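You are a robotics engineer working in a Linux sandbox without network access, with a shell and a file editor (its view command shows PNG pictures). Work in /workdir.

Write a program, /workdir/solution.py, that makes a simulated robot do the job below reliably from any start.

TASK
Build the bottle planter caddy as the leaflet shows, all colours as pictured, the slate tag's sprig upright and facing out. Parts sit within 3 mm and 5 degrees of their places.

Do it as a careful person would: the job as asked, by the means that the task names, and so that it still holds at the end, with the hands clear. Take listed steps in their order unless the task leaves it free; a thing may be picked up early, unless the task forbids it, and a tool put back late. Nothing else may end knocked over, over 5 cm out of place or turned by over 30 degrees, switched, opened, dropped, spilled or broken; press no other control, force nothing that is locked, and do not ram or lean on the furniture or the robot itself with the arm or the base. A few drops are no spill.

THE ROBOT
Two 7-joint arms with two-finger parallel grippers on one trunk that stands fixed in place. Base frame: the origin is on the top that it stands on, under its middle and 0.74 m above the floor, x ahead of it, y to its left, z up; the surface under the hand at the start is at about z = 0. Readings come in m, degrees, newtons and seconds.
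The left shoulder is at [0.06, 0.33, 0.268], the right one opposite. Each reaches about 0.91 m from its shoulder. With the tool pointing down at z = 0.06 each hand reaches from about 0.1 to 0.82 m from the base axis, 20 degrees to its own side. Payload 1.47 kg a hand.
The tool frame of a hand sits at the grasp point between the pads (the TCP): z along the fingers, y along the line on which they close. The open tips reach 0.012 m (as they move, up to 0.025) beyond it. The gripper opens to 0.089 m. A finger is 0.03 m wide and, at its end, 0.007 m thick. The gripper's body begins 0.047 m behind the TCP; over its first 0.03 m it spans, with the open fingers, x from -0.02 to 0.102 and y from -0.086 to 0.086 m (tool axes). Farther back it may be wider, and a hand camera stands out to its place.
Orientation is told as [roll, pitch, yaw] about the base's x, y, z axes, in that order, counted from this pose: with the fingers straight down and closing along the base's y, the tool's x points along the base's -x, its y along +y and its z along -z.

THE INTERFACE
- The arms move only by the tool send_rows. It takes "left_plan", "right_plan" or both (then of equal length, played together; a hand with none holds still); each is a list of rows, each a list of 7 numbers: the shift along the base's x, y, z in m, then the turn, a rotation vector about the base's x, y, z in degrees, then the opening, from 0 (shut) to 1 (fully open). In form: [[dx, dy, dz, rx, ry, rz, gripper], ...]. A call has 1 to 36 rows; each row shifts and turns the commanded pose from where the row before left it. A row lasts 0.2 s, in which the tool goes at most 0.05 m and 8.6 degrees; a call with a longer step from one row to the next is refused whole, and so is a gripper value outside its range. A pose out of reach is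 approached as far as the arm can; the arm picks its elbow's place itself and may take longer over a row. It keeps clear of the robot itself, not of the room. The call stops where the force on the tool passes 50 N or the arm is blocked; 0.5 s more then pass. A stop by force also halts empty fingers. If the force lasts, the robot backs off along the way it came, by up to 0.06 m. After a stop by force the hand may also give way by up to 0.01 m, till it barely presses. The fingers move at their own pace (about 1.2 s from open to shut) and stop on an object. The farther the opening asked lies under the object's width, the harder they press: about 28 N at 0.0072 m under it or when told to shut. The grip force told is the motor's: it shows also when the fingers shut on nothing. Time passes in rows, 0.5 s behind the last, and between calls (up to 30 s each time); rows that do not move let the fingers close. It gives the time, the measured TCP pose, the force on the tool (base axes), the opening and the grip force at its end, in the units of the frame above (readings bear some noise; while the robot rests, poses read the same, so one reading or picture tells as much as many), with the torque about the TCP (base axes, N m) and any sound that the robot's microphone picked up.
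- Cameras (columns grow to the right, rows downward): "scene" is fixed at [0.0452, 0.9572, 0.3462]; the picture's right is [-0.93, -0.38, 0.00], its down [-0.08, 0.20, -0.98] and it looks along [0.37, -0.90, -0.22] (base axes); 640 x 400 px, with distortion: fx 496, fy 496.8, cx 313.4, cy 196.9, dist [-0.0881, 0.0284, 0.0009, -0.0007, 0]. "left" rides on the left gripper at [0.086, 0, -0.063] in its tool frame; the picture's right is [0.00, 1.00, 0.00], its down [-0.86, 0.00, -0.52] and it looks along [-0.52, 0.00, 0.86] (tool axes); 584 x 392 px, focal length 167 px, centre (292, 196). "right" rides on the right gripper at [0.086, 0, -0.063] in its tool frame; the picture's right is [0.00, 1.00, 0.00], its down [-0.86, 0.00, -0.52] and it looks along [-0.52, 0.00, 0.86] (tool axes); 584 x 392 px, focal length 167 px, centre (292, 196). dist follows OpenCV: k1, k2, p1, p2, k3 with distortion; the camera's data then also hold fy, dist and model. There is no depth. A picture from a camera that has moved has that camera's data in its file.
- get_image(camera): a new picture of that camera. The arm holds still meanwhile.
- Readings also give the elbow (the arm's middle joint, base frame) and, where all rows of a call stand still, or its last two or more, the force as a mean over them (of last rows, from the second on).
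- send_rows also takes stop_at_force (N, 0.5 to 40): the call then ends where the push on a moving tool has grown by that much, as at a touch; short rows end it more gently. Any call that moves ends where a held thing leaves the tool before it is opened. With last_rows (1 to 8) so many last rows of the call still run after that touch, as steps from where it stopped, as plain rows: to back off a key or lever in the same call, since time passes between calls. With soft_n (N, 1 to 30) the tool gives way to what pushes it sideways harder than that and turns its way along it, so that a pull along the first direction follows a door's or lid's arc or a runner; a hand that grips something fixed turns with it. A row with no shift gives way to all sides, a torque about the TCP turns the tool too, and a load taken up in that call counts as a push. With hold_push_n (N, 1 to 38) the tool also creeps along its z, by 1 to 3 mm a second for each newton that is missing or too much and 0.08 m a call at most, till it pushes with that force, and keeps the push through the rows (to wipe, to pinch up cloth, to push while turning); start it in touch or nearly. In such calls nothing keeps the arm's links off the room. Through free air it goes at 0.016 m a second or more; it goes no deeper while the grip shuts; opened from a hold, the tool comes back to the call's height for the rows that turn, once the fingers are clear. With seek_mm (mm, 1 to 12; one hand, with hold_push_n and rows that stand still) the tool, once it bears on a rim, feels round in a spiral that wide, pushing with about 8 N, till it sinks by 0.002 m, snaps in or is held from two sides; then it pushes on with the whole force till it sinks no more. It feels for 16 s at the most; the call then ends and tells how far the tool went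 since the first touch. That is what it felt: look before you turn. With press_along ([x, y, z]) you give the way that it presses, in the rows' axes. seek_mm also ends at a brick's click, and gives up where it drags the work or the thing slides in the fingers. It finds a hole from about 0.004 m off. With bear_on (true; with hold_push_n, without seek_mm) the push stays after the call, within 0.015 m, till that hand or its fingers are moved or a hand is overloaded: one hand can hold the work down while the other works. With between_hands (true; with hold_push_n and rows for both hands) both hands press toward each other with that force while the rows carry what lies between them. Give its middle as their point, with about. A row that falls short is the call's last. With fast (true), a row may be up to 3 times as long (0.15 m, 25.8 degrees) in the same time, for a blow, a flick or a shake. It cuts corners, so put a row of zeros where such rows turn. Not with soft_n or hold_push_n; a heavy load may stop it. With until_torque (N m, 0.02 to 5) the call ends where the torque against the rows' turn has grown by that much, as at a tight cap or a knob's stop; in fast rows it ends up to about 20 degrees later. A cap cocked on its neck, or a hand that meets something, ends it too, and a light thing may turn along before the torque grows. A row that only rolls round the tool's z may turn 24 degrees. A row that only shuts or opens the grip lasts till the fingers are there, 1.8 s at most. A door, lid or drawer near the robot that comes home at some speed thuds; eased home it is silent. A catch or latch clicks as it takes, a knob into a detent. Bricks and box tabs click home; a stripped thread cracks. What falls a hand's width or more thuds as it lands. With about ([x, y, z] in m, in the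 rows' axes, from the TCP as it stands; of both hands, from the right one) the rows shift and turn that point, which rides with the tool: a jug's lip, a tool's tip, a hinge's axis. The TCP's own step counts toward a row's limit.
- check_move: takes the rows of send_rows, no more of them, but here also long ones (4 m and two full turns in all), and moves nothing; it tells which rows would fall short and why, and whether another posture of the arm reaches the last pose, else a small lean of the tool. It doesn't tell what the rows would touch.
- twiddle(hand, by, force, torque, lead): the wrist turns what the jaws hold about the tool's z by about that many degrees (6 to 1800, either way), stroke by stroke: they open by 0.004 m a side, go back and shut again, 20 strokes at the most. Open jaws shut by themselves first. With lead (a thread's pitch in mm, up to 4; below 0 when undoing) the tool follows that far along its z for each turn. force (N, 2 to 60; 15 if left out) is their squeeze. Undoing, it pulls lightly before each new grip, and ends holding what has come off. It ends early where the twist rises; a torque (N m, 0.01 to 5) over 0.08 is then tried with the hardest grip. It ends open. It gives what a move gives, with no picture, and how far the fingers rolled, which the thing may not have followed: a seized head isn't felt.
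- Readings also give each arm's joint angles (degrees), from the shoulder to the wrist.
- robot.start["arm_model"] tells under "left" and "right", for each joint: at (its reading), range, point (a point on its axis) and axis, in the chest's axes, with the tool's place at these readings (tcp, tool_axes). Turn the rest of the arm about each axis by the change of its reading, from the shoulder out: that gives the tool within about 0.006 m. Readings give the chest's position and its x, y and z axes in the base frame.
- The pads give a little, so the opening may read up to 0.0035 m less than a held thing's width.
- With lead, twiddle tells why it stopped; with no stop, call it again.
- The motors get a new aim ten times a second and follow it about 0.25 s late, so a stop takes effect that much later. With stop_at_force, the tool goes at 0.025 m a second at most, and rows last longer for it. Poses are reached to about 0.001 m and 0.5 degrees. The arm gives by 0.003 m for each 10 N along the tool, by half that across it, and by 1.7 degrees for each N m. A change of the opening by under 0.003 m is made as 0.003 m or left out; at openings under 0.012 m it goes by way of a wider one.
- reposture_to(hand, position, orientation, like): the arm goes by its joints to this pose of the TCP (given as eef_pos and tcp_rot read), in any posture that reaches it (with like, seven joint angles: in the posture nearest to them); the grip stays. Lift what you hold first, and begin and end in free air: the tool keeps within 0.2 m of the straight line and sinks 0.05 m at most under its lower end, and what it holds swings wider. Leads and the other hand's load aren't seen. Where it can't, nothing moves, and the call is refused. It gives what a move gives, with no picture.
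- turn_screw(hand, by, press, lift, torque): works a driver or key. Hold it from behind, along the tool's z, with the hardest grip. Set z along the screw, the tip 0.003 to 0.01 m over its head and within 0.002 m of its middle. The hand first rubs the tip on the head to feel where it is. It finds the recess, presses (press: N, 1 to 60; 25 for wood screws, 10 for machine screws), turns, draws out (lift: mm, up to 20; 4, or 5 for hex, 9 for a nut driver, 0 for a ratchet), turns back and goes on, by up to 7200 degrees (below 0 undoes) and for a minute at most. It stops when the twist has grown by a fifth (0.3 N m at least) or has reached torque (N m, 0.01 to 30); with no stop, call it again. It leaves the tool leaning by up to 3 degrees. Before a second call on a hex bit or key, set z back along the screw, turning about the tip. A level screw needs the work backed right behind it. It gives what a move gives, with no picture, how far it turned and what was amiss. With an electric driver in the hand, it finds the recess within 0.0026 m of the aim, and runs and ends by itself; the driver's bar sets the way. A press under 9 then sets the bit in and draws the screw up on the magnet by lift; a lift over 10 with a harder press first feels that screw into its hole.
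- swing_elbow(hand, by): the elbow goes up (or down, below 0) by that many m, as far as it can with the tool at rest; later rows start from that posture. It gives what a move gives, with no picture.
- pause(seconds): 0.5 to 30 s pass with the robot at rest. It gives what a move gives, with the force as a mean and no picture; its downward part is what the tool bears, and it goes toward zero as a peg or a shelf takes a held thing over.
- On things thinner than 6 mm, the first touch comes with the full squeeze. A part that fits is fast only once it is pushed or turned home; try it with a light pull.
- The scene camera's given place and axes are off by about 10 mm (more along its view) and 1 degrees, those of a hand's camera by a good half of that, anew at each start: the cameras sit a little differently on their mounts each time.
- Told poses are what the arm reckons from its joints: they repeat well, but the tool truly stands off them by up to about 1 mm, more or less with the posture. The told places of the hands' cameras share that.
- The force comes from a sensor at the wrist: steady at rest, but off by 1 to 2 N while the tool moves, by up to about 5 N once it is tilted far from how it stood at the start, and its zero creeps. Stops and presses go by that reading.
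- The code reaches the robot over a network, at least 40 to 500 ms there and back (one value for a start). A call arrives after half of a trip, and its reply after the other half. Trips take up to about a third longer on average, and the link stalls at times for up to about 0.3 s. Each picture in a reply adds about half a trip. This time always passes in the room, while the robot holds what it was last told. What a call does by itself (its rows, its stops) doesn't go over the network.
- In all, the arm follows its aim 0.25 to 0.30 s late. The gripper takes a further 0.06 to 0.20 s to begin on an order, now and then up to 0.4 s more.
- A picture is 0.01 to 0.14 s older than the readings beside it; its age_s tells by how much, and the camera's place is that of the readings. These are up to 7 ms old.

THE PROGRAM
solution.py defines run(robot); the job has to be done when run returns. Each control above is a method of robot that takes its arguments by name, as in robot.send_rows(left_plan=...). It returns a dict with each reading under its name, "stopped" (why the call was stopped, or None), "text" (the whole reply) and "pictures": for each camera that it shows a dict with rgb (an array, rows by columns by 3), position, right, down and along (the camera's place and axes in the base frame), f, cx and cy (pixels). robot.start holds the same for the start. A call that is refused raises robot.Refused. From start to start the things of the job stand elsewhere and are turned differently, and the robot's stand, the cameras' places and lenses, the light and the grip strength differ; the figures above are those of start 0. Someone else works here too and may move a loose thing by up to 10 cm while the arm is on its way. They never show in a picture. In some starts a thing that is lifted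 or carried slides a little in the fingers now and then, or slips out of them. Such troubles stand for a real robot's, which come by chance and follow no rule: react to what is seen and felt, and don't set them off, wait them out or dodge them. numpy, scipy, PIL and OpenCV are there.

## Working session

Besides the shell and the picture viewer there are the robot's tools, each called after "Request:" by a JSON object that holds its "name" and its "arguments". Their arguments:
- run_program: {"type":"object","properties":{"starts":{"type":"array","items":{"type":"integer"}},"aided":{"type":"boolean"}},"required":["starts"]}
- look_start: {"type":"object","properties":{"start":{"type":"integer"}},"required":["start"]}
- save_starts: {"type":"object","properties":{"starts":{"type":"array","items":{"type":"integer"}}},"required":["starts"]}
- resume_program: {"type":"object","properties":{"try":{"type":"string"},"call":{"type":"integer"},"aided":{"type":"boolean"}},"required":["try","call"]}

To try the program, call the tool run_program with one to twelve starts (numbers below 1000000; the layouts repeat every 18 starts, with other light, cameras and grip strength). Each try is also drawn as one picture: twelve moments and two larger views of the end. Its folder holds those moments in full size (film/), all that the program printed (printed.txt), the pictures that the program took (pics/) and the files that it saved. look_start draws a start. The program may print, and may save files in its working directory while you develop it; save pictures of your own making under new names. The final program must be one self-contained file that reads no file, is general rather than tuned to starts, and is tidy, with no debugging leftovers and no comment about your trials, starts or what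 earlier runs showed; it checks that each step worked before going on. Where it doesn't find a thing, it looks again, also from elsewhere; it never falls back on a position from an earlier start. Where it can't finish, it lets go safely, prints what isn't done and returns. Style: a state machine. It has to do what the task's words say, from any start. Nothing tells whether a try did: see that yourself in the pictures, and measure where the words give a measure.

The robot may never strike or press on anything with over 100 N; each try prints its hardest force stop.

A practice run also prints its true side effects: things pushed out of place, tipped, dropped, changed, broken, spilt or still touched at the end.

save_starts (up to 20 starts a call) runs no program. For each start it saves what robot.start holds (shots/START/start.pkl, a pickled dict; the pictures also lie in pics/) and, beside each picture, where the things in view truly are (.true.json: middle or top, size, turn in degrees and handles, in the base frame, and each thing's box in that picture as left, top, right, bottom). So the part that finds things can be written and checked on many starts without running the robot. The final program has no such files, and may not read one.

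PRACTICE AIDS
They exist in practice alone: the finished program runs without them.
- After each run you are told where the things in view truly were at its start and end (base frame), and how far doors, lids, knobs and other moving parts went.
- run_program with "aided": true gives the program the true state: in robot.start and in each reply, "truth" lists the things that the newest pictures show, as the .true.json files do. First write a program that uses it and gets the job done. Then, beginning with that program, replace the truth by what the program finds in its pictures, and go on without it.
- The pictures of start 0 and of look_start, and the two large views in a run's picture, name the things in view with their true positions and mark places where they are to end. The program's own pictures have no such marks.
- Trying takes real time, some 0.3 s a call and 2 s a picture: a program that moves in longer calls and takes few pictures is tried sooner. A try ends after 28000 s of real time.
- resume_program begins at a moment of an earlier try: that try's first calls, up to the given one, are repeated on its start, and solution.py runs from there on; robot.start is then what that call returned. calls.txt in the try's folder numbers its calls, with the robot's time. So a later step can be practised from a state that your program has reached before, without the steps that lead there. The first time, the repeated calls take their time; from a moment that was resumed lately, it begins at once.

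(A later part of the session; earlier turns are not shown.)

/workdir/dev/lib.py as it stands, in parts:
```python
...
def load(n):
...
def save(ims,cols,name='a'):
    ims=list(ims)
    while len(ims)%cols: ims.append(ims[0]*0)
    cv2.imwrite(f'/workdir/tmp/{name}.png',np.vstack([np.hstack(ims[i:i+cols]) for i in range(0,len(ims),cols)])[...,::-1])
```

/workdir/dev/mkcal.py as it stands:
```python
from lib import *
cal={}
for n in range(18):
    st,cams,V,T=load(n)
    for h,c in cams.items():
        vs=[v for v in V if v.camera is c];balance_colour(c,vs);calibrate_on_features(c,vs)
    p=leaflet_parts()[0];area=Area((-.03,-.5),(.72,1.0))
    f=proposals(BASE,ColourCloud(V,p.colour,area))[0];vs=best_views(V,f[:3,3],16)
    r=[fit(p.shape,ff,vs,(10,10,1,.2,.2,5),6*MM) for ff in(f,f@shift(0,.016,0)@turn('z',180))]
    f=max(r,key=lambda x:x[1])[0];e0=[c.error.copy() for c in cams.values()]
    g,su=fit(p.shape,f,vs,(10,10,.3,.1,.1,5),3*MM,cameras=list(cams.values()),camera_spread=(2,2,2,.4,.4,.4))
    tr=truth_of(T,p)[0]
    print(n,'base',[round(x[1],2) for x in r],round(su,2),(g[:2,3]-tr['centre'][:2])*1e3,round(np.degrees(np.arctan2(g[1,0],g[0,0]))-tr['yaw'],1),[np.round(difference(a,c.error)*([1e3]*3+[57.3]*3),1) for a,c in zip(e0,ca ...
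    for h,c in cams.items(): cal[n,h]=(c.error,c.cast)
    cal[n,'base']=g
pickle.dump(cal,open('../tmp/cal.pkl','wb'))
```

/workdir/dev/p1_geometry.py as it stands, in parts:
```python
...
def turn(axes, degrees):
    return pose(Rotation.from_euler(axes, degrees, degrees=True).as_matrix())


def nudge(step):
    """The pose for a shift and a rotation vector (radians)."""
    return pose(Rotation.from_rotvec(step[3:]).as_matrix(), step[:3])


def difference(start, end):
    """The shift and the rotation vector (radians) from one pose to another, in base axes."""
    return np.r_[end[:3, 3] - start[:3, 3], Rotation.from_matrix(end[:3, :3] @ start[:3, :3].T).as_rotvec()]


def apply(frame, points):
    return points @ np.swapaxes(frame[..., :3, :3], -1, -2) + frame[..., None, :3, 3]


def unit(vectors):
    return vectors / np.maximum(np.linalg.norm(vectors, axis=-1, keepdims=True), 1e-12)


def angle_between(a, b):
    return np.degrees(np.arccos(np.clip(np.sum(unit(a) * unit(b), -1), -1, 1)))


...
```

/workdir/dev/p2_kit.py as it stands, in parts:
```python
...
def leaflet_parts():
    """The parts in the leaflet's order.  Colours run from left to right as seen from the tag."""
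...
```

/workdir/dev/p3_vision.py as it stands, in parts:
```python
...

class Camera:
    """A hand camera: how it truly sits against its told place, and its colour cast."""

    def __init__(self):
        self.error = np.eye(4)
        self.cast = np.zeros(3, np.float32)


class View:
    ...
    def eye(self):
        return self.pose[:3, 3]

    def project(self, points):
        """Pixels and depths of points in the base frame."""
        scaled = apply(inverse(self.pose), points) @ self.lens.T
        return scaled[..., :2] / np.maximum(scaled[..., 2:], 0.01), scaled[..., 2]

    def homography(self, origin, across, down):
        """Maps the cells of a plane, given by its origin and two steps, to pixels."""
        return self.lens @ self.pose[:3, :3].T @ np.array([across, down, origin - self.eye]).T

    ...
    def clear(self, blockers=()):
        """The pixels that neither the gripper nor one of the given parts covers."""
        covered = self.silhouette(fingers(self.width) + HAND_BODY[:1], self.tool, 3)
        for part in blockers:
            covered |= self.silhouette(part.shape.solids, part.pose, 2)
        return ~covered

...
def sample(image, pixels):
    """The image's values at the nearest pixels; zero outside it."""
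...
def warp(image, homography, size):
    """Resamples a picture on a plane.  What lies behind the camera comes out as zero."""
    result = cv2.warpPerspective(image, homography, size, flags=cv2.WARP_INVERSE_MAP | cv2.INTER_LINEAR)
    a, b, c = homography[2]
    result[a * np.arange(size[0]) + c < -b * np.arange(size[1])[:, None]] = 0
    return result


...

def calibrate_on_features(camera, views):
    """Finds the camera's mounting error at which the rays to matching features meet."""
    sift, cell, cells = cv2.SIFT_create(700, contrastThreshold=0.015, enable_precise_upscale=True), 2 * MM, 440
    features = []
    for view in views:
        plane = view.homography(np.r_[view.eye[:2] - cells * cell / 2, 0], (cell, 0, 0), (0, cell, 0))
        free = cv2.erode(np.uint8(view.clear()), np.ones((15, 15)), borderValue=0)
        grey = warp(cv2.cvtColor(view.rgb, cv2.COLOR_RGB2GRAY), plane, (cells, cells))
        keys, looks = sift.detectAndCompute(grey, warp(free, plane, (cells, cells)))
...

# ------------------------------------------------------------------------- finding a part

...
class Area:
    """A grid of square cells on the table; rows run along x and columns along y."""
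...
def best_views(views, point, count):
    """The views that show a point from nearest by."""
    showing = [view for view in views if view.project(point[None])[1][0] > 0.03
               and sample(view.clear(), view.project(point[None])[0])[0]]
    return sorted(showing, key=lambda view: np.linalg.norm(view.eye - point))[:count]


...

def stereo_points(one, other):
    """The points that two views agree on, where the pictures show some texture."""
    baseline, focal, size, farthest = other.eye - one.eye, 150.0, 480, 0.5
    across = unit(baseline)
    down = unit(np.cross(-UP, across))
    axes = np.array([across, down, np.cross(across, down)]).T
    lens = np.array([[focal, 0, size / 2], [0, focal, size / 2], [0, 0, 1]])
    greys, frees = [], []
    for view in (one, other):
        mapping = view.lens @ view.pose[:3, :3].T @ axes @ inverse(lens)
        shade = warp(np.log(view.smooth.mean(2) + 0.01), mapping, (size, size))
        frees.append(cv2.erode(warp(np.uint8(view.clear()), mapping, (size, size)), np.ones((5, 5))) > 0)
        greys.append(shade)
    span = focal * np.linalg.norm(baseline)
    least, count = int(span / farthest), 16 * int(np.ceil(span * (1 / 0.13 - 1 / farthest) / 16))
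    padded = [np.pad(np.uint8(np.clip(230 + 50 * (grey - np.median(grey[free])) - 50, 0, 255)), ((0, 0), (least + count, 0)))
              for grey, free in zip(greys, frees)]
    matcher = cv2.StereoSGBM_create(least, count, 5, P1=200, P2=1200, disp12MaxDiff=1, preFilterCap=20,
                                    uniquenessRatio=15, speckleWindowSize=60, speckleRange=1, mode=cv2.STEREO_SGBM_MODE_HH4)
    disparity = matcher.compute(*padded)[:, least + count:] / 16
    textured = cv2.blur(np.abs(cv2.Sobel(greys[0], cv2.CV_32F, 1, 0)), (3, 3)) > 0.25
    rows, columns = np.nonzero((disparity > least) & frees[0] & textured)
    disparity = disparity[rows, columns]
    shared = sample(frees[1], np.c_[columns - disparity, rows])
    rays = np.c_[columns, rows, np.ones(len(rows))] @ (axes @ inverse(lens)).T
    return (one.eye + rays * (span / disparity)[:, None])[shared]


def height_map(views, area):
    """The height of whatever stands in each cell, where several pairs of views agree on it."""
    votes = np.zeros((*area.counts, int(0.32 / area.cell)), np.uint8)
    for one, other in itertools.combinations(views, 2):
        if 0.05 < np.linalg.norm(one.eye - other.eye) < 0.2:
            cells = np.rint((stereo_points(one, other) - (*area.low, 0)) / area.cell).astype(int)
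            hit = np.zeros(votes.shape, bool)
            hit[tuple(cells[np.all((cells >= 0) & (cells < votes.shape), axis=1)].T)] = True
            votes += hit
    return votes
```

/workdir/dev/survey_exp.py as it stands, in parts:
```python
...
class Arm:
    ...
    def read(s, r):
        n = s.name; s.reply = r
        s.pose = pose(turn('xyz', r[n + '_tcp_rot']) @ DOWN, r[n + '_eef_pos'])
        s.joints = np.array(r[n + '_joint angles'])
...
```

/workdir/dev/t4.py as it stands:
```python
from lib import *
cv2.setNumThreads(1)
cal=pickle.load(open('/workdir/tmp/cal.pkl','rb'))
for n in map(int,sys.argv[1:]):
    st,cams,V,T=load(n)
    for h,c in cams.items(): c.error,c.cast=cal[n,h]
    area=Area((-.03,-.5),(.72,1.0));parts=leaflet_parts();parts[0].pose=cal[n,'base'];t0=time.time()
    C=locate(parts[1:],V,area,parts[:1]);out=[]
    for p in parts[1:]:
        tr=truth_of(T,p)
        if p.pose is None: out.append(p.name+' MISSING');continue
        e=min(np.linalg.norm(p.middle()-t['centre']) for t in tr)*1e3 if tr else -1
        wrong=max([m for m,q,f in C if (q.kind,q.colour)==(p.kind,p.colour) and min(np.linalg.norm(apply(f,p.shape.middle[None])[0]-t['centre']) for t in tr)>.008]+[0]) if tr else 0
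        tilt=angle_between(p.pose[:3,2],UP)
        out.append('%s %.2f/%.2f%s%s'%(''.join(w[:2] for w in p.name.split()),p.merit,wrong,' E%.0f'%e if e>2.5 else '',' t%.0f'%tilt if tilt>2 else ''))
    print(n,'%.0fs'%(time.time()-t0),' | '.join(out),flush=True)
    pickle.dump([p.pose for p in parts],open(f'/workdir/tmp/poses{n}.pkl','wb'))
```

View /workdir/tmp/a.png

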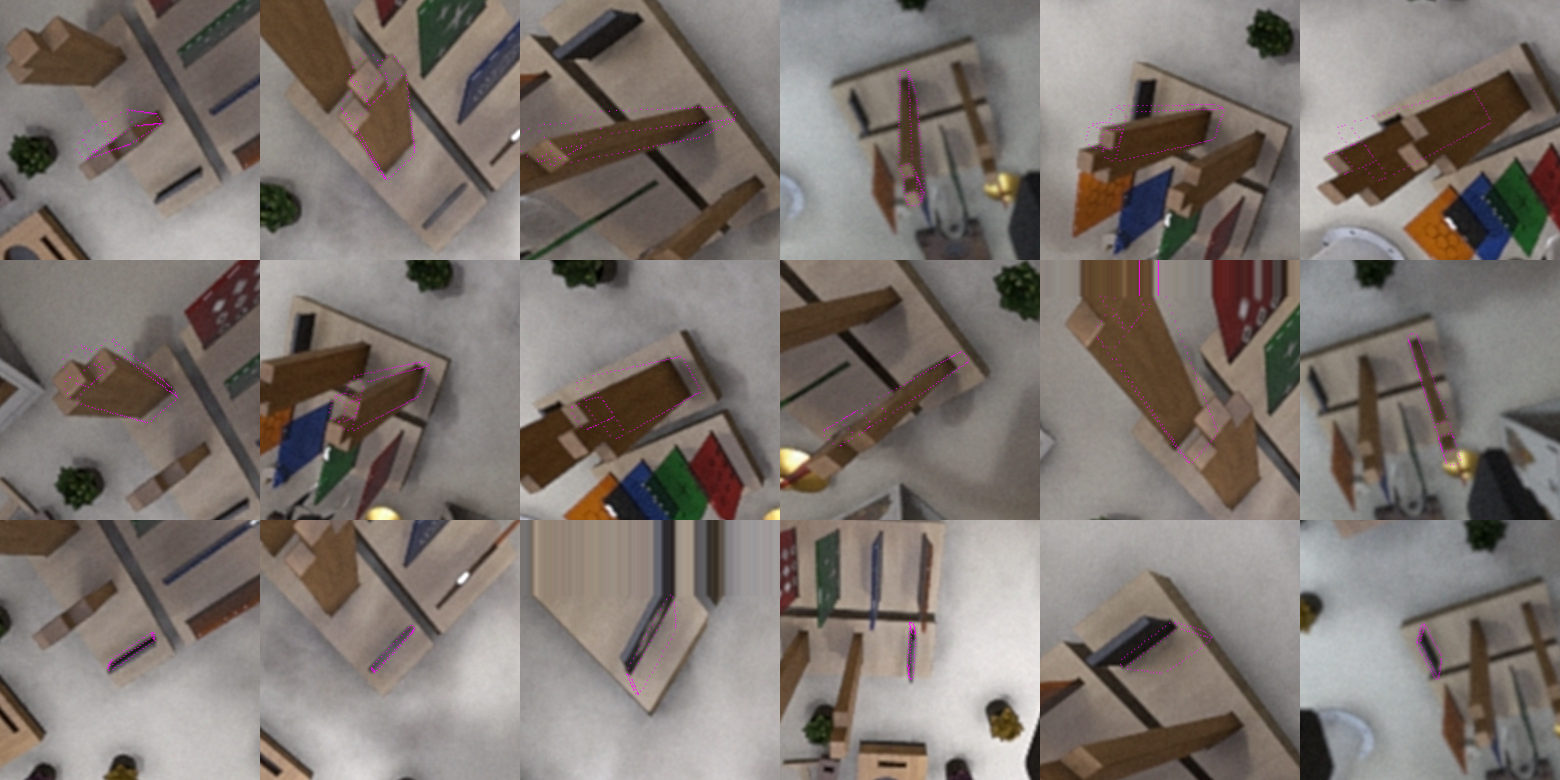

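```bash
cd /workdir/dev; cat > t7.py <<'E'
from lib import *
import lib
cal=pickle.load(open('/workdir/tmp/cal.pkl','rb'))
ls=least_squares;info=[]
def spy(f,x,**k):
    r=ls(f,x,**k);m=np.abs(f(r.x));info.append((len(m),int((m<.4).sum()),np.round(r.x*([1e3]*3+[57.3]*3),1)));return r
lib.least_squares=spy
for n in map(int,sys.argv[1:]):
    st,cams,V,T=load(n)
    for h,c in cams.items():
        info.clear();vs=[v for v in V if v.camera is c];calibrate_on_features(c,vs)
        print(n,h,len(vs),info[0] if info else None,info[-1:],np.round(difference(np.eye(4),cal[n,h][0])*([1e3]*3+[57.3]*3),1))
E
python3 t7.py $(seq 0 17)
```

```text
0 left 18 (1471, 311, array([-5.9,  1.1,  0.2,  0.5,  0.7,  0.4])) [(1471, 333, array([-4.4,  0.1,  1.4,  0.4,  0.4,  0.4]))] [-4.2  1.7  0.5  0.5  0.3  0.4]
0 right 12 (1358, 303, array([ 1.8, 10.9, -2.7,  1.3, -0.4,  0. ])) [(1358, 393, array([ 2.6,  2.9, -1.9,  0.3, -0.6, -0.1]))] [ 1.1  1.2 -0.3  0.3 -0.5 -0.3]
1 left 18 (1257, 260, array([ 2.8,  4.6, 12.6, -0.2,  0.6,  0.2])) [(1257, 276, array([ 1.7,  4.6, 11. , -0.3,  0.6,  0.3]))] [ 3.   5.6 10.7 -0.2  0.5  0.2]
1 right 11 (1270, 277, array([ 4.9,  9.7, -1.8,  1.6,  0.2,  0.2])) [(1270, 388, array([ 3.1, -4. ,  1.1,  0. ,  0.4,  0.2]))] [ 0.3 -1.2  1.2  0.3  0.6  0. ]
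2 left 18 (1480, 280, array([ -0.4,  -5.8, -10.8,   0.1,   0.6,   0.1])) [(1480, 328, array([ 3.8, -7.4, -9.7, -0.2,  0.2,  0.3]))] [ 1.9 -5.3 -9.5  0.1  0.5  0.3]
2 right 11 (1341, 236, array([-20.3,   2.7,   5.3,   0.2,   2.3,   1.1])) [(1341, 390, array([-2.5, -1.1,  5.6, -0.4,  0. , -0.1]))] [-3.3 -1.1  4.6 -0.4  0.2 -0.1]
3 left 18 (1342, 301, array([ 2.6,  0.1,  6. , -0.1, -0.3, -0.6])) [(1342, 303, array([ 2.3, -1.1,  6.6, -0.3, -0.2, -0.5]))] [ 1.5 -0.2  6.1 -0.2 -0.1 -0.6]
3 right 11 (1093, 307, array([ 5.7,  0.4, 10.8, -0.2,  0.1,  0.4])) [(1093, 355, array([ 3.7,  5.1, 11.8,  0.4,  0.2,  0.3]))] [ 2.   5.  10.9  0.5  0.4  0.2]
4 left 18 (2118, 492, array([ 6.4, 12.7, -8.5,  1.1, -0.2, -0.4])) [(2118, 591, array([ 3.6,  6.8, -8.4,  0.4,  0.1, -0.4]))] [ 2.9  5.9 -9.1  0.2  0.2 -0.4]
4 right 12 (1110, 230, array([-7.3, -3.7, -1.9,  0.5,  0. ,  0.1])) [(1110, 239, array([-7.5, -2.7, -2.4,  0.6, -0. ,  0.1]))] [-7.1 -3.2 -2.3  0.6 -0.   0.2]
5 left 18 (1350, 231, array([ 4. ,  3.2,  7.3,  0.9, -0.1, -0.2])) [(1350, 293, array([ 3.8, -3.3,  6.5, -0. , -0.2, -0.1]))] [ 1.6 -3.4  6.  -0.1  0.  -0. ]
5 right 11 (1297, 194, array([-0.7, 20.1, -4.1,  2.8, -0.2,  0.2])) [(1297, 357, array([ 0.5, -2.7, -0.9,  0.1, -0.4, -0.2]))] [ 1.8 -1.9 -1.   0.1 -0.6  0. ]
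6 left 18 (1874, 270, array([14.6, -8. ,  4.9, -0.9, -1.2, -0.1])) [(1874, 439, array([ 3. , -4. ,  7.5, -0.2,  0.2, -0.1]))] [ 2.8 -4.   7.3 -0.3  0.2 -0.1]
6 right 11 (1013, 215, array([-7.6, 10.4, -6.2,  1.5,  1.1,  0.4])) [(1013, 254, array([-3.2,  6.1, -4.7,  1. ,  0.5, -0.2]))] [-3.1  5.6 -4.8  0.8  0.4 -0. ]
7 left 18 (1607, 193, array([-11.8,  15.1,   8. ,   2.3,   1.5,   0.5])) [(1607, 349, array([-3.2, -0.8,  2.3,  0. ,  0.6, -0.2]))] [-4.4 -0.8  2.   0.   0.7 -0.2]
7 right 11 (1024, 268, array([-7.6, 14.7, -4.5,  1. ,  1.3,  0.7])) [(1024, 291, array([-2.5,  9.3, -2.8,  0.5,  0.6,  0. ]))] [ 1.5  6.   0.   0.2  0.1 -0.3]
8 left 18 (864, 241, array([-6. , -1.6,  3.4,  0.2,  0.3, -0.2])) [(864, 264, array([-2.6, -1. ,  2.7,  0.2, -0.1, -0.1]))] [-1.7 -1.7  2.9  0.1 -0.2 -0. ]
8 right 11 (1355, 322, array([-6.1,  6.7,  1.4,  0.9,  0.7,  0.3])) [(1355, 384, array([-1.2,  3.9,  3.6,  0.5,  0. , -0.3]))] [-2.2  5.9  3.6  0.7  0.1 -0.1]
9 left 18 (996, 166, array([-1.3,  5.1, -5.4,  0.4,  0.1, -0.2])) [(996, 196, array([ 0.8,  0.1, -7.1, -0.3, -0.1, -0.3]))] [ 5.3 -0.4 -6.  -0.3 -0.6 -0.5]
9 right 11 (1212, 150, array([ 3.5, 37.4, -3.6,  4. , -0.5, -0.1])) [(1212, 163, array([ 3.6, 36.6, -2.8,  4.1, -0.6, -0.4]))] [ 4.7 36.  -2.6  4.1 -0.7 -0.4]
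10 left 18 (1437, 150, array([ 9.2, -7.3,  3.4, -0.8, -1.9, -1.2])) [(1437, 282, array([-1.2,  0.2,  7.3,  0.3, -0.7, -0.9]))] [-2.5 -1.5  9.2  0.2 -0.6 -0.9]
10 right 11 (1432, 414, array([ 2.7,  0.8, -0.6, -0.6, -0.2, -0.3])) [(1432, 447, array([ 1.8, -0.5, -0. , -0.8, -0.1, -0.4]))] [ 1.6 -0.6 -2.7 -0.9  0.  -0.5]
11 left 18 (1336, 266, array([ -2.6,   7.1, -13.7,   1.3,  -0.2,  -0.5])) [(1336, 287, array([ -3.4,   1.8, -12.6,   0.6,  -0.1,  -0.4]))] [ -5.4   2.9 -12.9   0.8   0.2  -0.4]
11 right 11 (1212, 313, array([-2.9, -4. , -7.6,  0.4,  0.9,  0.5])) [(1212, 377, array([ 2. , -5.5, -6.7,  0.3, -0. , -0.1]))] [ 0.8 -6.1 -6.5  0.3  0.1 -0.2]
12 left 18 (1224, 249, array([ 2.4,  9.8,  3.8,  0.4, -0.3,  0.3])) [(1224, 279, array([ 1.7,  7.3,  2.1, -0. , -0.2,  0.3]))] [ 0.6  7.4  1.9 -0.  -0.1  0.4]
12 right 11 (1234, 311, array([-0.5,  5.5, -8.8,  0.8,  0.3,  0.3])) [(1234, 381, array([ 3.4, -2.2, -3.4,  0.1, -0.3, -0.2]))] [ 3.9 -3.  -3.8  0.  -0.3 -0.2]
13 left 18 (1584, 255, array([ 3.7,  2.3,  4.6,  0.8, -0.9, -0.8])) [(1584, 385, array([-2. , -5.8,  2.8, -0.3, -0.2, -0.7]))] [-3.  -6.   2.6 -0.4 -0.1 -0.7]
13 right 11 (1153, 197, array([ -3.5,  18.3, -10.7,   1.6,   1.4,   0.9])) [(1153, 307, array([ 8.4,  4.6, -8.6, -0. ,  0.1, -0.1]))] [ 7.1  2.7 -7.  -0.1  0.3 -0.4]
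14 left 18 (1094, 257, array([-3.6,  9.3, 11.6,  0.7, -0.2,  0.1])) [(1094, 281, array([-3.2,  8.5, 13.6,  0.7, -0.3,  0.2]))] [-2.4  8.2 11.3  0.5 -0.4  0.2]
14 right 12 (1408, 365, array([-7.1,  5. , -2.8,  0.8,  0.9, -0.1])) [(1408, 431, array([-4.6, -1.6, -2.4, -0.1,  0.6, -0.2]))] [-4.7 -2.9 -0.7 -0.2  0.6 -0.2]
15 left 18 (1583, 187, array([-5.2, 14.4,  1.5,  1.6,  0. ,  0.2])) [(1583, 319, array([ 6.8,  3.1,  2.7,  0.2, -1.2, -0.5]))] [ 1.  -0.2  0.5 -0.3 -0.5 -0.3]
15 right 11 (1112, 293, array([ 0.5, -4.7,  8.5, -0.8,  1.1,  0.4])) [(1112, 355, array([ 4. ,  0.9,  8.5, -0.1,  0.1, -0.7]))] [ 4.7  0.6  8.8  0.   0.1 -0.7]
16 left 18 (2082, 308, array([-10.7,  12. ,  -0.6,   1.6,   0.7,   0.7])) [(2082, 512, array([-3.6,  0.4, -0.4,  0.1, -0. ,  0.2]))] [-2.4 -0.2  0.7  0.1 -0.1  0.1]
16 right 11 (1064, 115, array([-11. ,  24.5,  -3.3,   3.8,   1.4,  -0.3])) [(1064, 239, array([ 0.6, -2.2,  0.6,  0.5, -0. , -0.8]))] [-0.2 -2.7  0.5  0.6 -0.  -0.7]
17 left 18 (1642, 160, array([ 2.9, 19.9, 21.2,  3.3, -0.1,  1.1])) [(1642, 354, array([-0.5,  1.6, 10.3,  0.6,  0.4,  0.6]))] [-0.5  0.9 10.   0.5  0.4  0.5]
17 right 11 (1138, 279, array([ 1.1, 12.3,  0.5,  0.7, -1.1,  0.3])) [(1138, 341, array([-3.8,  7. ,  3.6,  0.1, -0.5,  0.4]))] [-3.2  6.2  4.3  0.1 -0.6  0.3]
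```

```bash
cd /workdir/dev; python3 - <<'E'
s=open('p3_vision.py').read()
i=s.index('def calibrate_on_features');j=s.index('# ------------------------------------------------------------------------- finding a part')
s=s[:i]+'''def table_features(view):
    """Distinct spots in a picture that is redrawn as from above: their places, rays and looks."""
    sift, cell, cells = cv2.SIFT_create(900, contrastThreshold=0.015, enable_precise_upscale=True), 2 * MM, 440
    corner = view.eye[:2] - cells * cell / 2
    plane = view.homography(np.r_[corner, 0], (cell, 0, 0), (0, cell, 0))
    free = cv2.erode(np.uint8(view.clear()), np.ones((15, 15)), borderValue=0)
    grey = warp(cv2.cvtColor(view.rgb, cv2.COLOR_RGB2GRAY), plane, (cells, cells))
    keys = list({key.pt: key for key in sift.detect(grey, warp(free, plane, (cells, cells)))}.values())
    for key in keys:
        key.angle = 0
    keys, looks = sift.compute(grey, keys)
    spots = np.array([(*key.pt, 1) for key in keys]).reshape(-1, 3)
    return corner + cell * spots[:, :2], unit(spots @ (inverse(view.lens) @ plane).T), looks


def calibrate_on_features(camera, views):
    """Finds the camera's mounting error at which the rays to matching features meet."""
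    matches = []
    for (one, (places, rays, looks)), (other, (other_places, other_rays, other_looks)) in itertools.combinations(
            [(view, table_features(view)) for view in views], 2):
        baseline = (other.eye - one.eye)[:2]
        if np.linalg.norm(baseline) < 0.4 and min(len(places), len(other_places)) > 10:
            parallax = places[:, None] - other_places
            lengthwise = np.clip(parallax @ baseline / (baseline @ baseline + 1e-9), 0, 0.5)
            plausible = np.linalg.norm(parallax - lengthwise[..., None] * baseline, axis=2) < 0.035
            matches += [(one.told, other.told, rays[pair[0].queryIdx], other_rays[pair[0].trainIdx])
                        for pair in cv2.BFMatcher().knnMatch(looks, other_looks, k=2, mask=np.uint8(plausible))
                        if len(pair) == 2 and pair[0].distance < min(0.6 * pair[1].distance, 200)]
    if len(matches) < 50:
        return
    first, second, first_rays, second_rays = map(np.array, zip(*matches))

    def misses(error, tolerance):
        a, b = first @ nudge(error), second @ nudge(error)
        ray_a, ray_b = np.einsum('nij,nj->ni', a[:, :3, :3], first_rays), np.einsum('nij,nj->ni', b[:, :3, :3], second_rays)
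        normal_a, normal_b = (np.cross(b[:, :3, 3] - a[:, :3, 3], ray) for ray in (ray_a, ray_b))
        pixels = views[0].lens[0, 0] * np.sum(normal_a * ray_b, 1) / np.sqrt(np.sum(normal_a ** 2 + normal_b ** 2, 1))
        return np.r_[pixels / np.hypot(pixels, tolerance), error / MOUNT_ERROR]

    error = np.zeros(6)
    for tolerance in (5, 2, 1, 0.5):
        error = least_squares(misses, error, x_scale=0.01, args=(tolerance,)).x
    camera.error = nudge(error)


'''+s[j:]
s=s.replace('''class Camera:''','''MOUNT_ERROR = np.r_[[6 * MM] * 3, np.radians([0.6] * 3)]


class Camera:''')
open('p3_vision.py','w').write(s)
t=open('t7.py').read().replace("m=np.abs(f(r.x))","m=np.abs(f(r.x,.5))").replace("(m<.4)","(m<.62)")
open('t7.py','w').write(t)
E
time python3 t7.py $(seq 0 17)
```

```text
0 left 18 (516, 298, array([-1.3, -1. , -0.6,  0.1,  0. ,  0.3])) [(516, 324, array([-3.7,  0.6,  1.8,  0.4,  0.3,  0.4]))] [-4.2  1.7  0.5  0.5  0.3  0.4]
0 right 12 (484, 342, array([-1.3,  0.6, -1.1,  0.1, -0.1,  0. ])) [(484, 351, array([ 0.7,  2.6, -2.3,  0.3, -0.5, -0.1]))] [ 1.1  1.2 -0.3  0.3 -0.5 -0.3]
1 left 18 (424, 265, array([ 3.7,  5.4,  6.7, -0.4,  0.3,  0.2])) [(424, 314, array([ 3.8,  3.5, 11.7, -0.4,  0.3,  0.2]))] [ 3.   5.6 10.7 -0.2  0.5  0.2]
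1 right 11 (558, 378, array([ 2.6, -2.2,  0.2,  0.2,  0.3,  0.1])) [(558, 395, array([ 3.4, -3.6,  1.4,  0.1,  0.3,  0.1]))] [ 0.3 -1.2  1.2  0.3  0.6  0. ]
2 left 18 (496, 265, array([ 2.2, -5.7, -5.4,  0.3,  0.3,  0.2])) [(496, 310, array([ 3.3, -5.8, -9.5,  0. ,  0.2,  0.3]))] [ 1.9 -5.3 -9.5  0.1  0.5  0.3]
2 right 11 (444, 276, array([-1.7,  2.3,  2.9, -0.2, -0.1,  0. ])) [(444, 277, array([-1.9, -0.5,  5.5, -0.3, -0. , -0.1]))] [-3.3 -1.1  4.6 -0.4  0.2 -0.1]
3 left 18 (528, 236, array([-0.1,  1.7,  2.8, -0.2,  0. , -0.3])) [(528, 243, array([ 1.9, -0.5,  6.9, -0.2, -0.2, -0.4]))] [ 1.5 -0.2  6.1 -0.2 -0.1 -0.6]
3 right 11 (371, 207, array([ 2.7,  3.1,  7. , -0.1,  0.1,  0.2])) [(371, 274, array([ 3.1,  4.6, 11.7,  0.3,  0.2,  0.3]))] [ 2.   5.  10.9  0.5  0.4  0.2]
4 left 18 (1002, 721, array([ 3.2,  3.7, -5.7,  0.1,  0.2, -0.4])) [(1002, 772, array([ 3.6,  6.2, -8.4,  0.3,  0.1, -0.4]))] [ 2.9  5.9 -9.1  0.2  0.2 -0.4]
4 right 12 (345, 226, array([-5.1, -3.6, -2.3,  0.4, -0.2,  0. ])) [(345, 232, array([-7.6, -3.6, -2.1,  0.4, -0. ,  0.1]))] [-7.1 -3.2 -2.3  0.6 -0.   0.2]
5 left 18 (436, 275, array([ 1.1, -0.7,  2.5,  0.2,  0.1, -0.1])) [(436, 292, array([ 2.4, -3.4,  5.6, -0.1, -0.1, -0.1]))] [ 1.6 -3.4  6.  -0.1  0.  -0. ]
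5 right 11 (507, 363, array([-1.5, -1.8, -1.1,  0.1, -0.1, -0. ])) [(507, 368, array([-0.4, -1.7, -1.4,  0.1, -0.3, -0.1]))] [ 1.8 -1.9 -1.   0.1 -0.6  0. ]
6 left 18 (823, 534, array([ 2.2, -0.4,  3.9,  0. ,  0.2, -0.1])) [(823, 580, array([ 2.8, -4. ,  7. , -0.3,  0.2, -0.1]))] [ 2.8 -4.   7.3 -0.3  0.2 -0.1]
6 right 11 (308, 197, array([-1. , -1. , -1.7,  0.2, -0. , -0.2])) [(308, 215, array([-2. ,  1.3, -3.7,  0.4,  0.2, -0.3]))] [-3.1  5.6 -4.8  0.8  0.4 -0. ]
7 left 18 (865, 472, array([-0.9,  0.6,  0.4,  0.1,  0.2, -0.2])) [(865, 516, array([-3.8, -1. ,  2.4,  0. ,  0.6, -0.2]))] [-4.4 -0.8  2.   0.   0.7 -0.2]
7 right 11 (327, 209, array([ 1.6,  2.8, -0.2, -0.1,  0.2, -0.1])) [(327, 219, array([ 0.6,  6. , -1.7,  0.1,  0.4, -0.1]))] [ 1.5  6.   0.   0.2  0.1 -0.3]
8 left 18 (237, 186, array([-2.3, -1.1,  0.9,  0.1, -0.1, -0. ])) [(237, 197, array([-2.5, -1.5,  3.8,  0.2, -0.1,  0. ]))] [-1.7 -1.7  2.9  0.1 -0.2 -0. ]
8 right 11 (542, 354, array([-0.8,  1.9,  2.3,  0.2, -0.1, -0.2])) [(542, 384, array([-1.2,  4.9,  3.2,  0.6, -0. , -0.3]))] [-2.2  5.9  3.6  0.7  0.1 -0.1]
9 left 18 (244, 140, array([ 0.6,  0.2, -2.4, -0. , -0.1, -0.1])) [(244, 163, array([ 5.4,  0.5, -6.2, -0.2, -0.6, -0.4]))] [ 5.3 -0.4 -6.  -0.3 -0.6 -0.5]
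9 right 11 (465, 338, array([-0.8,  1.5,  2. , -0.2, -0.1, -0.1])) [(465, 340, array([-0.9,  0.9,  3.6, -0.2, -0. , -0.1]))] [ 4.7 36.  -2.6  4.1 -0.7 -0.4]
10 left 18 (510, 206, array([-2.6, -0.4,  3.2, -0. , -0.5, -0.6])) [(510, 299, array([-0.8, -0.2,  8.7,  0.3, -0.8, -0.9]))] [-2.5 -1.5  9.2  0.2 -0.6 -0.9]
10 right 11 (631, 450, array([ 0.5,  3. , -0.9, -0.4,  0. , -0.2])) [(631, 474, array([ 0.8,  0. , -0.6, -0.8,  0. , -0.4]))] [ 1.6 -0.6 -2.7 -0.9  0.  -0.5]
11 left 18 (512, 221, array([-3.4, -4. , -6. ,  0.2, -0.1, -0.2])) [(512, 277, array([ -5.1,   2.3, -12.5,   0.7,   0.1,  -0.4]))] [ -5.4   2.9 -12.9   0.8   0.2  -0.4]
11 right 11 (539, 345, array([ 0.4, -5. , -4.8,  0.4,  0. ,  0. ])) [(539, 370, array([ 2. , -5. , -6.7,  0.4, -0.1, -0.2]))] [ 0.8 -6.1 -6.5  0.3  0.1 -0.2]
12 left 18 (449, 302, array([ 0.8,  5. ,  2.4, -0.2, -0.1,  0.2])) [(449, 304, array([ 1.9,  5.9,  3.1, -0.1, -0.2,  0.2]))] [ 0.6  7.4  1.9 -0.  -0.1  0.4]
12 right 11 (583, 409, array([ 1.4, -2. , -2.6,  0.2, -0.1, -0. ])) [(583, 417, array([ 3.5, -1.4, -3.2,  0.2, -0.3, -0.1]))] [ 3.9 -3.  -3.8  0.  -0.3 -0.2]
13 left 18 (596, 428, array([-2.9, -3.1,  1.6, -0.1, -0.1, -0.6])) [(596, 444, array([-2.1, -5.6,  2.4, -0.3, -0.2, -0.7]))] [-3.  -6.   2.6 -0.4 -0.1 -0.7]
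13 right 11 (459, 209, array([ 2.8,  1.5, -2.8, -0. ,  0.3, -0.1])) [(459, 277, array([ 8.4,  1.9, -7. , -0.3,  0. , -0.3]))] [ 7.1  2.7 -7.  -0.1  0.3 -0.4]
14 left 18 (379, 152, array([-3.3,  5. ,  6.1, -0.1, -0.3,  0. ])) [(379, 232, array([-2. ,  7.7, 13.3,  0.6, -0.5,  0.1]))] [-2.4  8.2 11.3  0.5 -0.4  0.2]
14 right 12 (552, 397, array([-1.6, -1.3, -1.5, -0.1,  0.2, -0.2])) [(552, 409, array([-4.4, -2.2, -1.9, -0.2,  0.5, -0.2]))] [-4.7 -2.9 -0.7 -0.2  0.6 -0.2]
15 left 18 (676, 390, array([-1.4, -0.2,  0.1, -0.3, -0.2, -0.2])) [(676, 412, array([ 0.8, -1.1,  2.3, -0.3, -0.4, -0.3]))] [ 1.  -0.2  0.5 -0.3 -0.5 -0.3]
15 right 11 (354, 249, array([ 2.2,  2.8,  3.9, -0.1,  0.2, -0.3])) [(354, 286, array([ 3.8,  1.3,  8.1, -0. ,  0.1, -0.7]))] [ 4.7  0.6  8.8  0.   0.1 -0.7]
16 left 18 (924, 628, array([-1.9,  0.5,  0.2,  0.1, -0.2,  0.1])) [(924, 632, array([-3.4,  0.4, -0.1,  0.1, -0. ,  0.2]))] [-2.4 -0.2  0.7  0.1 -0.1  0.1]
16 right 11 (372, 217, array([-0.2, -1.9, -0.6,  0.3,  0.1, -0.3])) [(372, 250, array([ 0.2, -1.2,  0. ,  0.6,  0.1, -0.8]))] [-0.2 -2.7  0.5  0.6 -0.  -0.7]
17 left 18 (731, 329, array([0.9, 1.6, 3.9, 0.3, 0.2, 0.3])) [(731, 399, array([-1.1,  0.5,  9.4,  0.4,  0.5,  0.5]))] [-0.5  0.9 10.   0.5  0.4  0.5]
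17 right 11 (417, 270, array([-3.6,  4.1,  3.3, -0.1, -0.4,  0.2])) [(417, 297, array([-3.9,  6.7,  4.2,  0.2, -0.5,  0.4]))] [-3.2  6.2  4.3  0.1 -0.6  0.3]
real	0m57.542s
user	1m6.166s
sys	0m2.092s
```

```bash
cd /workdir/dev; python3 - <<'E'
s=open('p3_vision.py').read()
s=s.replace('def stereo_points(one, other):','def stereo_points(one, other, masks):')
s=s.replace('for view in (one, other):\n        mapping','for view, mask in zip((one, other), masks):\n        mapping').replace("warp(np.uint8(view.clear()), mapping","warp(np.uint8(mask), mapping").replace("np.clip(230 + 50 * (grey - np.median(grey[free])) - 50, 0, 255)","np.clip(180 + 50 * (grey - np.median(grey[free])), 0, 255)")
i=s.index('def height_map')
s=s[:i]+'''def height_map(views, area, parts):
    """The height of whatever stands in each cell besides the parts, where several pairs of views agree on it."""
    votes = np.zeros((*area.counts, int(0.33 / area.cell)), np.uint8)
    masks = {view: view.clear(parts) for view in views}
    for one, other in itertools.combinations(views, 2):
        if 0.05 < np.linalg.norm(one.eye - other.eye) < 0.2:
            points = stereo_points(one, other, (masks[one], masks[other]))
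            cells = np.rint((points - (*area.low, 0)) / area.cell).astype(int)
            hit = np.zeros(votes.shape, bool)
            hit[tuple(cells[np.all((cells >= 0) & (cells < votes.shape), axis=1)].T)] = True
            votes += hit
    solid = votes >= 2
    solid[..., :3] = False
    lumps = ndimage.label(ndimage.binary_dilation(solid))[0]
    solid &= np.bincount(lumps[solid], minlength=lumps.max() + 1)[lumps] >= 25
    return np.max(solid * np.arange(solid.shape[2]), axis=2) * area.cell
'''
open('p3_vision.py','w').write(s)
E
python3 mkcal.py > ../tmp/o0; export OMP_NUM_THREADS=1; (python3 t4.py 0 1 2 3 4 5 6 7 8 > ../tmp/o1 2>&1 & python3 t4.py 9 10 11 12 13 14 15 16 17 > ../tmp/o2 2>&1; wait); grep -h -E "^9| E[0-9]|MISS" ../tmp/o1 ../tmp/o2
cat > t3.py <<'E'
from lib import *
cal=pickle.load(open('/workdir/tmp/cal.pkl','rb'));ims=[]
for n in map(int,sys.argv[1:]):
    st,cams,V,T=load(n)
    for h,c in cams.items(): c.error,c.cast=cal[n,h]
    parts=leaflet_parts()
    for p,f in zip(parts,pickle.load(open(f'/workdir/tmp/poses{n}.pkl','rb'))): p.pose=f
    area=Area((-.15,-.6),(.8,1.05),6*MM);t0=time.time()
    H=height_map(V,area,parts);np.save(f'/workdir/tmp/H{n}.npy',H)
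    im=cv2.applyColorMap(np.uint8(np.sqrt(H/.33)*255),cv2.COLORMAP_TURBO)[...,::-1].copy();im[H==0]=255
    im=cv2.resize(im,None,fx=2,fy=2,interpolation=0)
    for p in parts:
        q=(apply(p.pose,p.shape.corners)[:,1::-1]-area.low[::-1])/area.cell*2+1
        cv2.polylines(im,[cv2.convexHull(np.int32(q))],True,(0,0,0),1)
    im=im[::-1,::-1].copy();cv2.putText(im,str(n),(5,25),0,.8,(0,0,0),2);ims.append(im)
print(time.time()-t0)
save(ims,3)
E
python3 t3.py $(seq 0 17)
```

```text
1 27s grcu 0.29/0.20 | amcu 0.22/0.22 | blcu 0.30/0.24 | grne 0.42/0.29 | amne 0.53/0.33 | blne 0.54/0.29 | grsu 0.33/0.14 E3 | pusu 0.39/0.13 | yesu 0.36/0.11 | slta 0.24/0.15 E3 | leenbo 0.39/0.08 E3 | rienbo 0.37/0.08 E4 | ha 0.47/0.01 E3
2 28s grcu 0.29/0.19 | amcu 0.23/0.21 | blcu 0.26/0.23 | grne 0.39/0.28 | amne 0.39/0.26 | blne 0.48/0.31 | grsu 0.43/0.16 | pusu 0.40/0.16 | yesu 0.38/0.17 | slta 0.43/0.20 | leenbo 0.50/0.11 | rienbo 0.47/0.11 | ha 0.67/0.02 E3
9 26s grcu 0.23/0.12 | amcu 0.17/0.15 | blcu 0.29/0.16 | grne 0.29/0.22 | amne 0.35/0.21 | blne 0.35/0.22 | grsu 0.39/0.15 | pusu 0.38/0.11 | yesu 0.36/0.12 | slta 0.40/0.15 | leenbo 0.49/0.08 | rienbo 0.44/0.08 | ha 0.41/0.03 t2
10 27s grcu 0.28/0.24 | amcu 0.19/0.22 | blcu 0.39/0.28 | grne 0.50/0.35 | amne 0.43/0.17 | blne 0.52/0.38 | grsu 0.39/0.14 | pusu 0.37/0.17 | yesu 0.41/0.15 | slta 0.29/0.17 E3 | leenbo 0.53/0.07 | rienbo 0.50/0.07 | ha 0.65/0.01 t4
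16 30s grcu 0.27/0.15 | amcu 0.21/0.25 | blcu 0.32/0.17 | grne 0.34/0.27 E3 | amne 0.46/0.30 | blne 0.43/0.33 E3 | grsu 0.38/0.15 | pusu 0.23/0.07 | yesu 0.32/0.13 | slta 0.43/0.12 | leenbo 0.54/0.08 | rienbo 0.51/0.08 | ha 0.52/0.07
3.358366012573242
```

View /workdir/tmp/a.png

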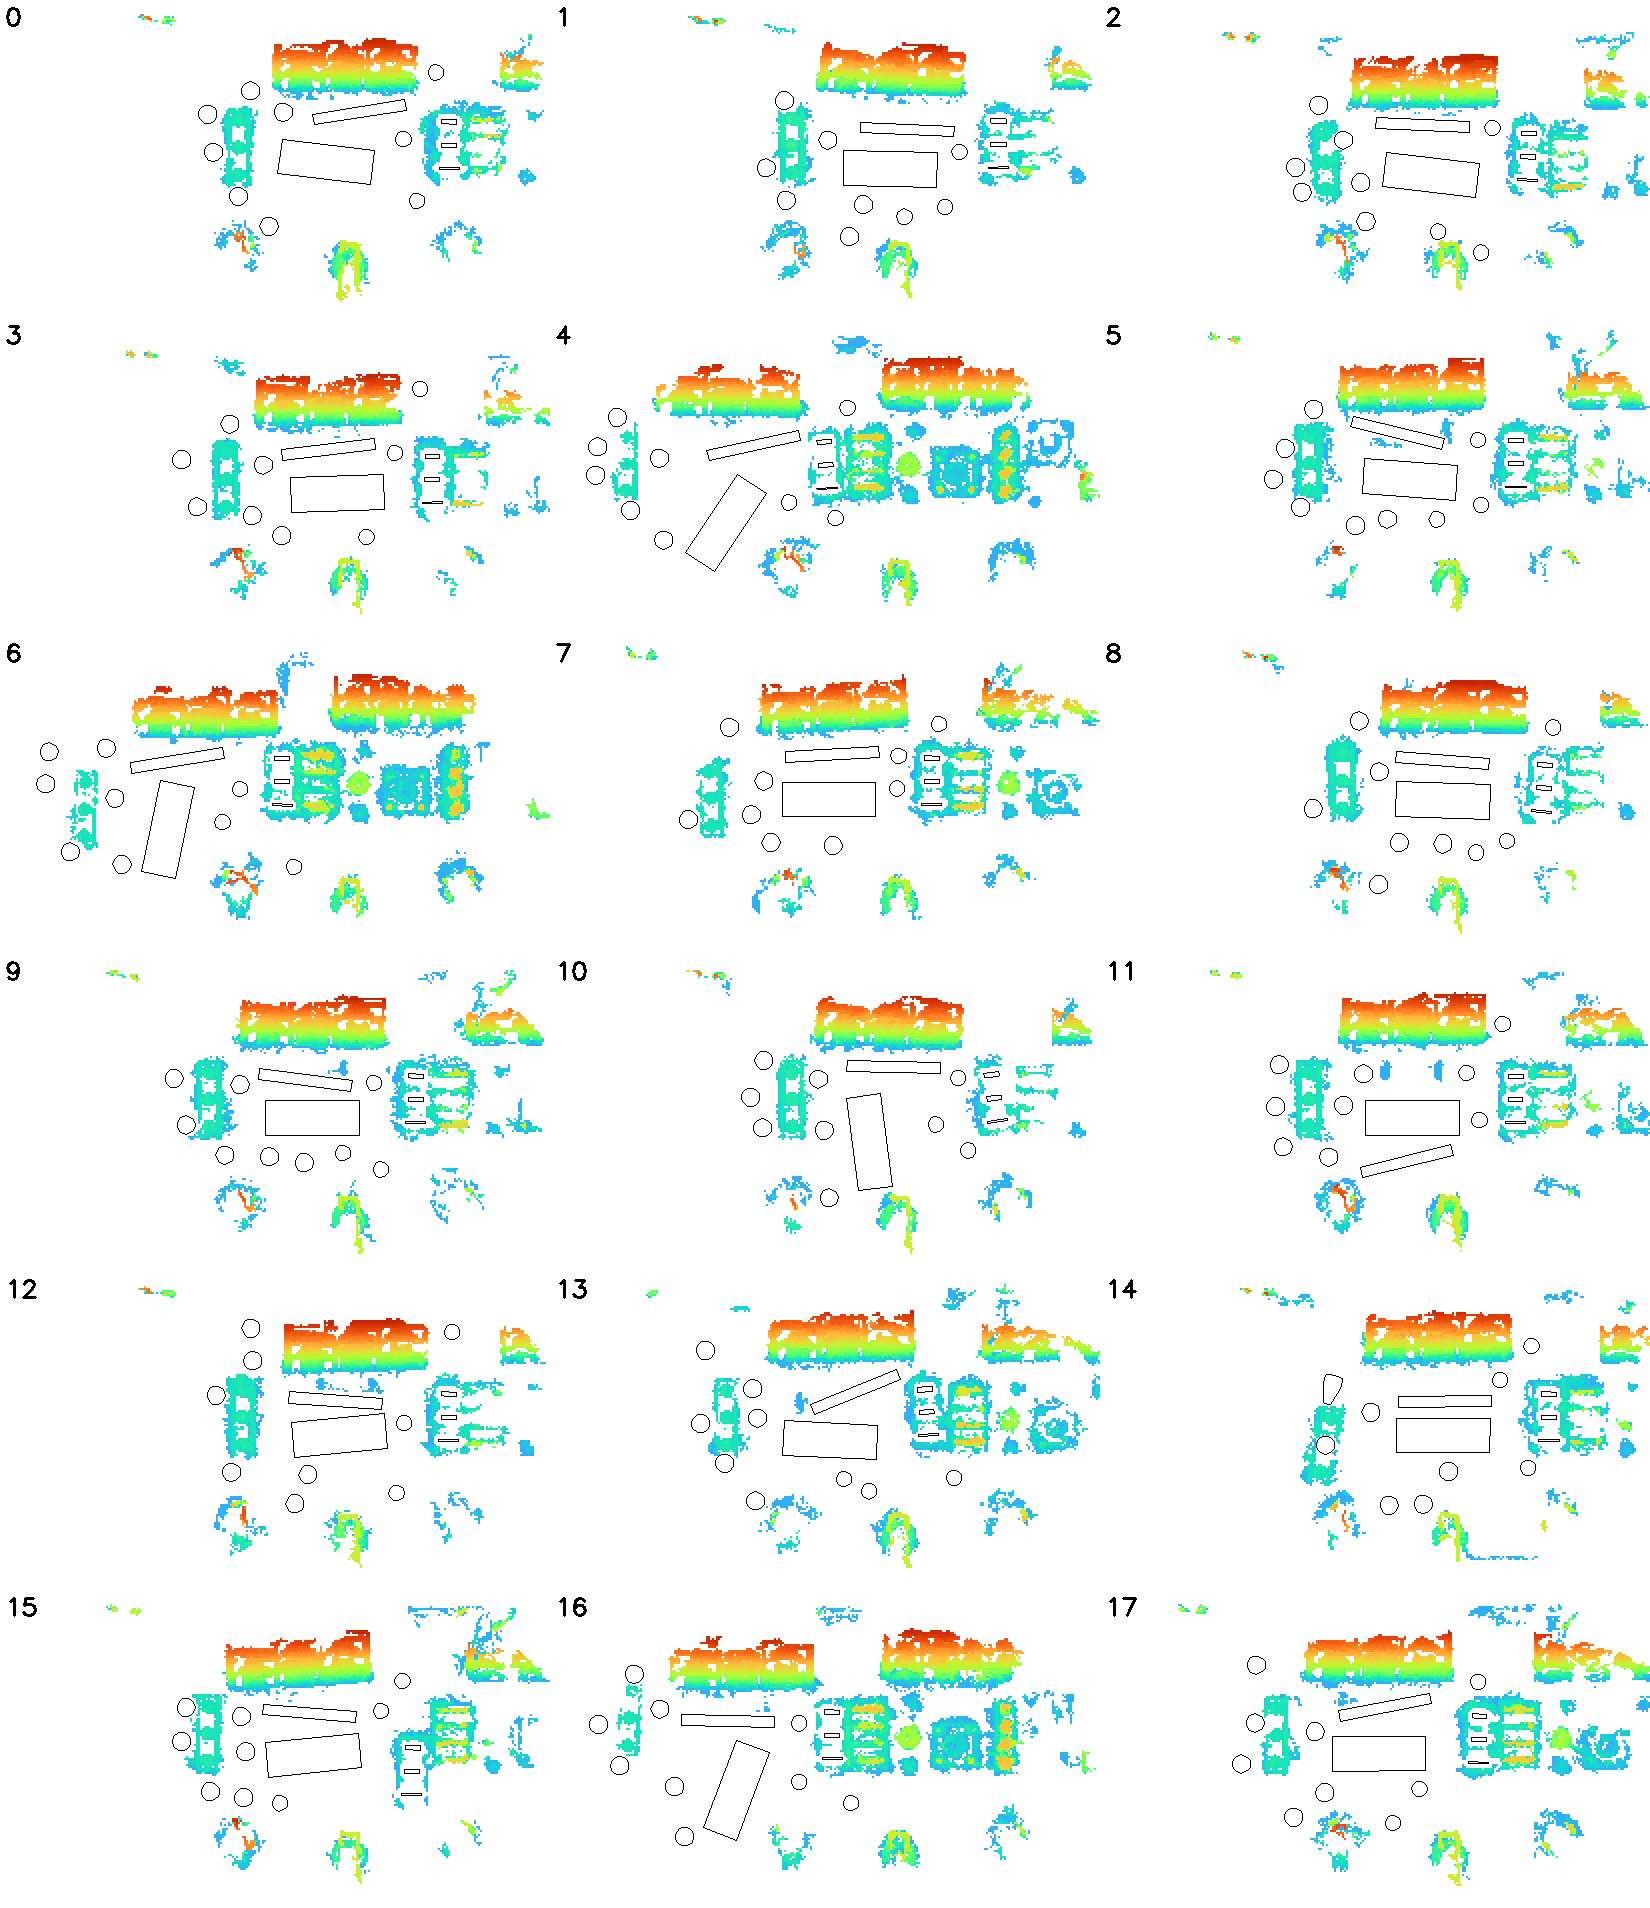

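```bash
cd /workdir
grep -h -i -E "short|meet|reach" runs/00[2-7]*/printed.txt | cut -c1-420 | sort | uniq | awk 'NR%9==1' | head -14; grep -h -o -E "stopped[^,]{0,160}" runs/00[2-8]*/printed.txt | sort | uniq -c | sort -rn | head -5
cd dev; cat > t8.py <<'E'
from lib import *
def engraving(frame, views):
    face = apply(frame, np.mgrid[-16:17, -2.5:-2:1, 28:45].reshape(3, -1).T * MM)
    marks = []
    for view in views:
        pixels = view.project(face)[0]
        if angle_between(view.eye - face[0], -frame[:3, 1]) < 70 and sample(view.clear(), pixels).all():
            shades = np.log(sample(view.smooth, pixels).mean(1))
            marks.append(np.percentile(shades, 85) - np.percentile(shades, 15))
    return marks
cal=pickle.load(open('/workdir/tmp/cal.pkl','rb'))
for n in range(18):
    st,cams,V,T=load(n)
    for h,c in cams.items(): c.error,c.cast=cal[n,h]
    f=pickle.load(open(f'/workdir/tmp/poses{n}.pkl','rb'))[10]
    if f[0,1]<0: f=f@turn('z',180)
    vs=best_views(V,f[:3,3],10)
    print(n,np.array(engraving(f,vs)),np.array(engraving(f@turn('z',180),vs)))
E
python3 t8.py
```

```text
    {'left hand out of reach, approached as far as the arm can': 'row 1 (row 1: the arm would meet the other arm; short by 0.011 m and 0.0 degrees)'}
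30 -15 left hand would fall short: row 3, 4, 5, 6, 7, 8, 9, 10, 11, 12, 13, 14, 15, 16, 17, 18, 19, 20, 21, 22, 23, 24 (row 3: joint 4 at its end (1 is at the shoulder); short by 0.01 m and 0.0 degrees; no clear posture reaches the last pose from here)
{'stopped': None, 'text': 'every row is in reach', 'every row is in reach': '', 'truth': [{'name': 'caddy base', 'centre': [0.294, 0.026, 0.017], 'size': [0.28, 0.104, 0.034], 'yaw': -91.0, 'tilt': 0, 'foot_top_z': [0.0, 0.034]}, {'name': 'green bottle cup', 'centre': [0.092, 0.148, 0.035], 'size': [0.054, 0.054, 0.07], 'yaw': 61.0, 'tilt': 0, 'foot_top_z': [0.0, 0.07]}, {'name': 'green bottle neck', 'centre': [0.298
     19 stopped'
      4 stopped': None
      2 stopped in row 10 (right hand): the forc
      1 stopped in row 8 (right hand): the force
      1 stopped in row 7 (left hand): the force 
0 [] [0.13 2.28 0.36]
1 [] [0.25 1.93 0.22]
2 [] [0.16 0.15 1.96]
3 [] [0.12 0.26 0.3  1.67 0.83]
4 [0.79] [0.45 0.12 2.13 0.27]
5 [] [0.38 1.61 1.88]
6 [0.98] [0.7  1.66 2.23 0.25]
7 [1.09] [0.12]
8 [] [2.07 0.17 2.03]
9 [] [0.55 1.64 1.86]
10 [] [0.16 0.82 0.24]
11 [] [0.2  1.85 0.83]
12 [] [0.18 2.02 0.27]
13 [0.93] [0.12 0.37]
14 [] [0.1  1.99 0.2 ]
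15 [] [1.44 0.27 0.2  1.75]
16 [1.] [1.19 1.69 2.19]
17 [1.05] [0.16]
```

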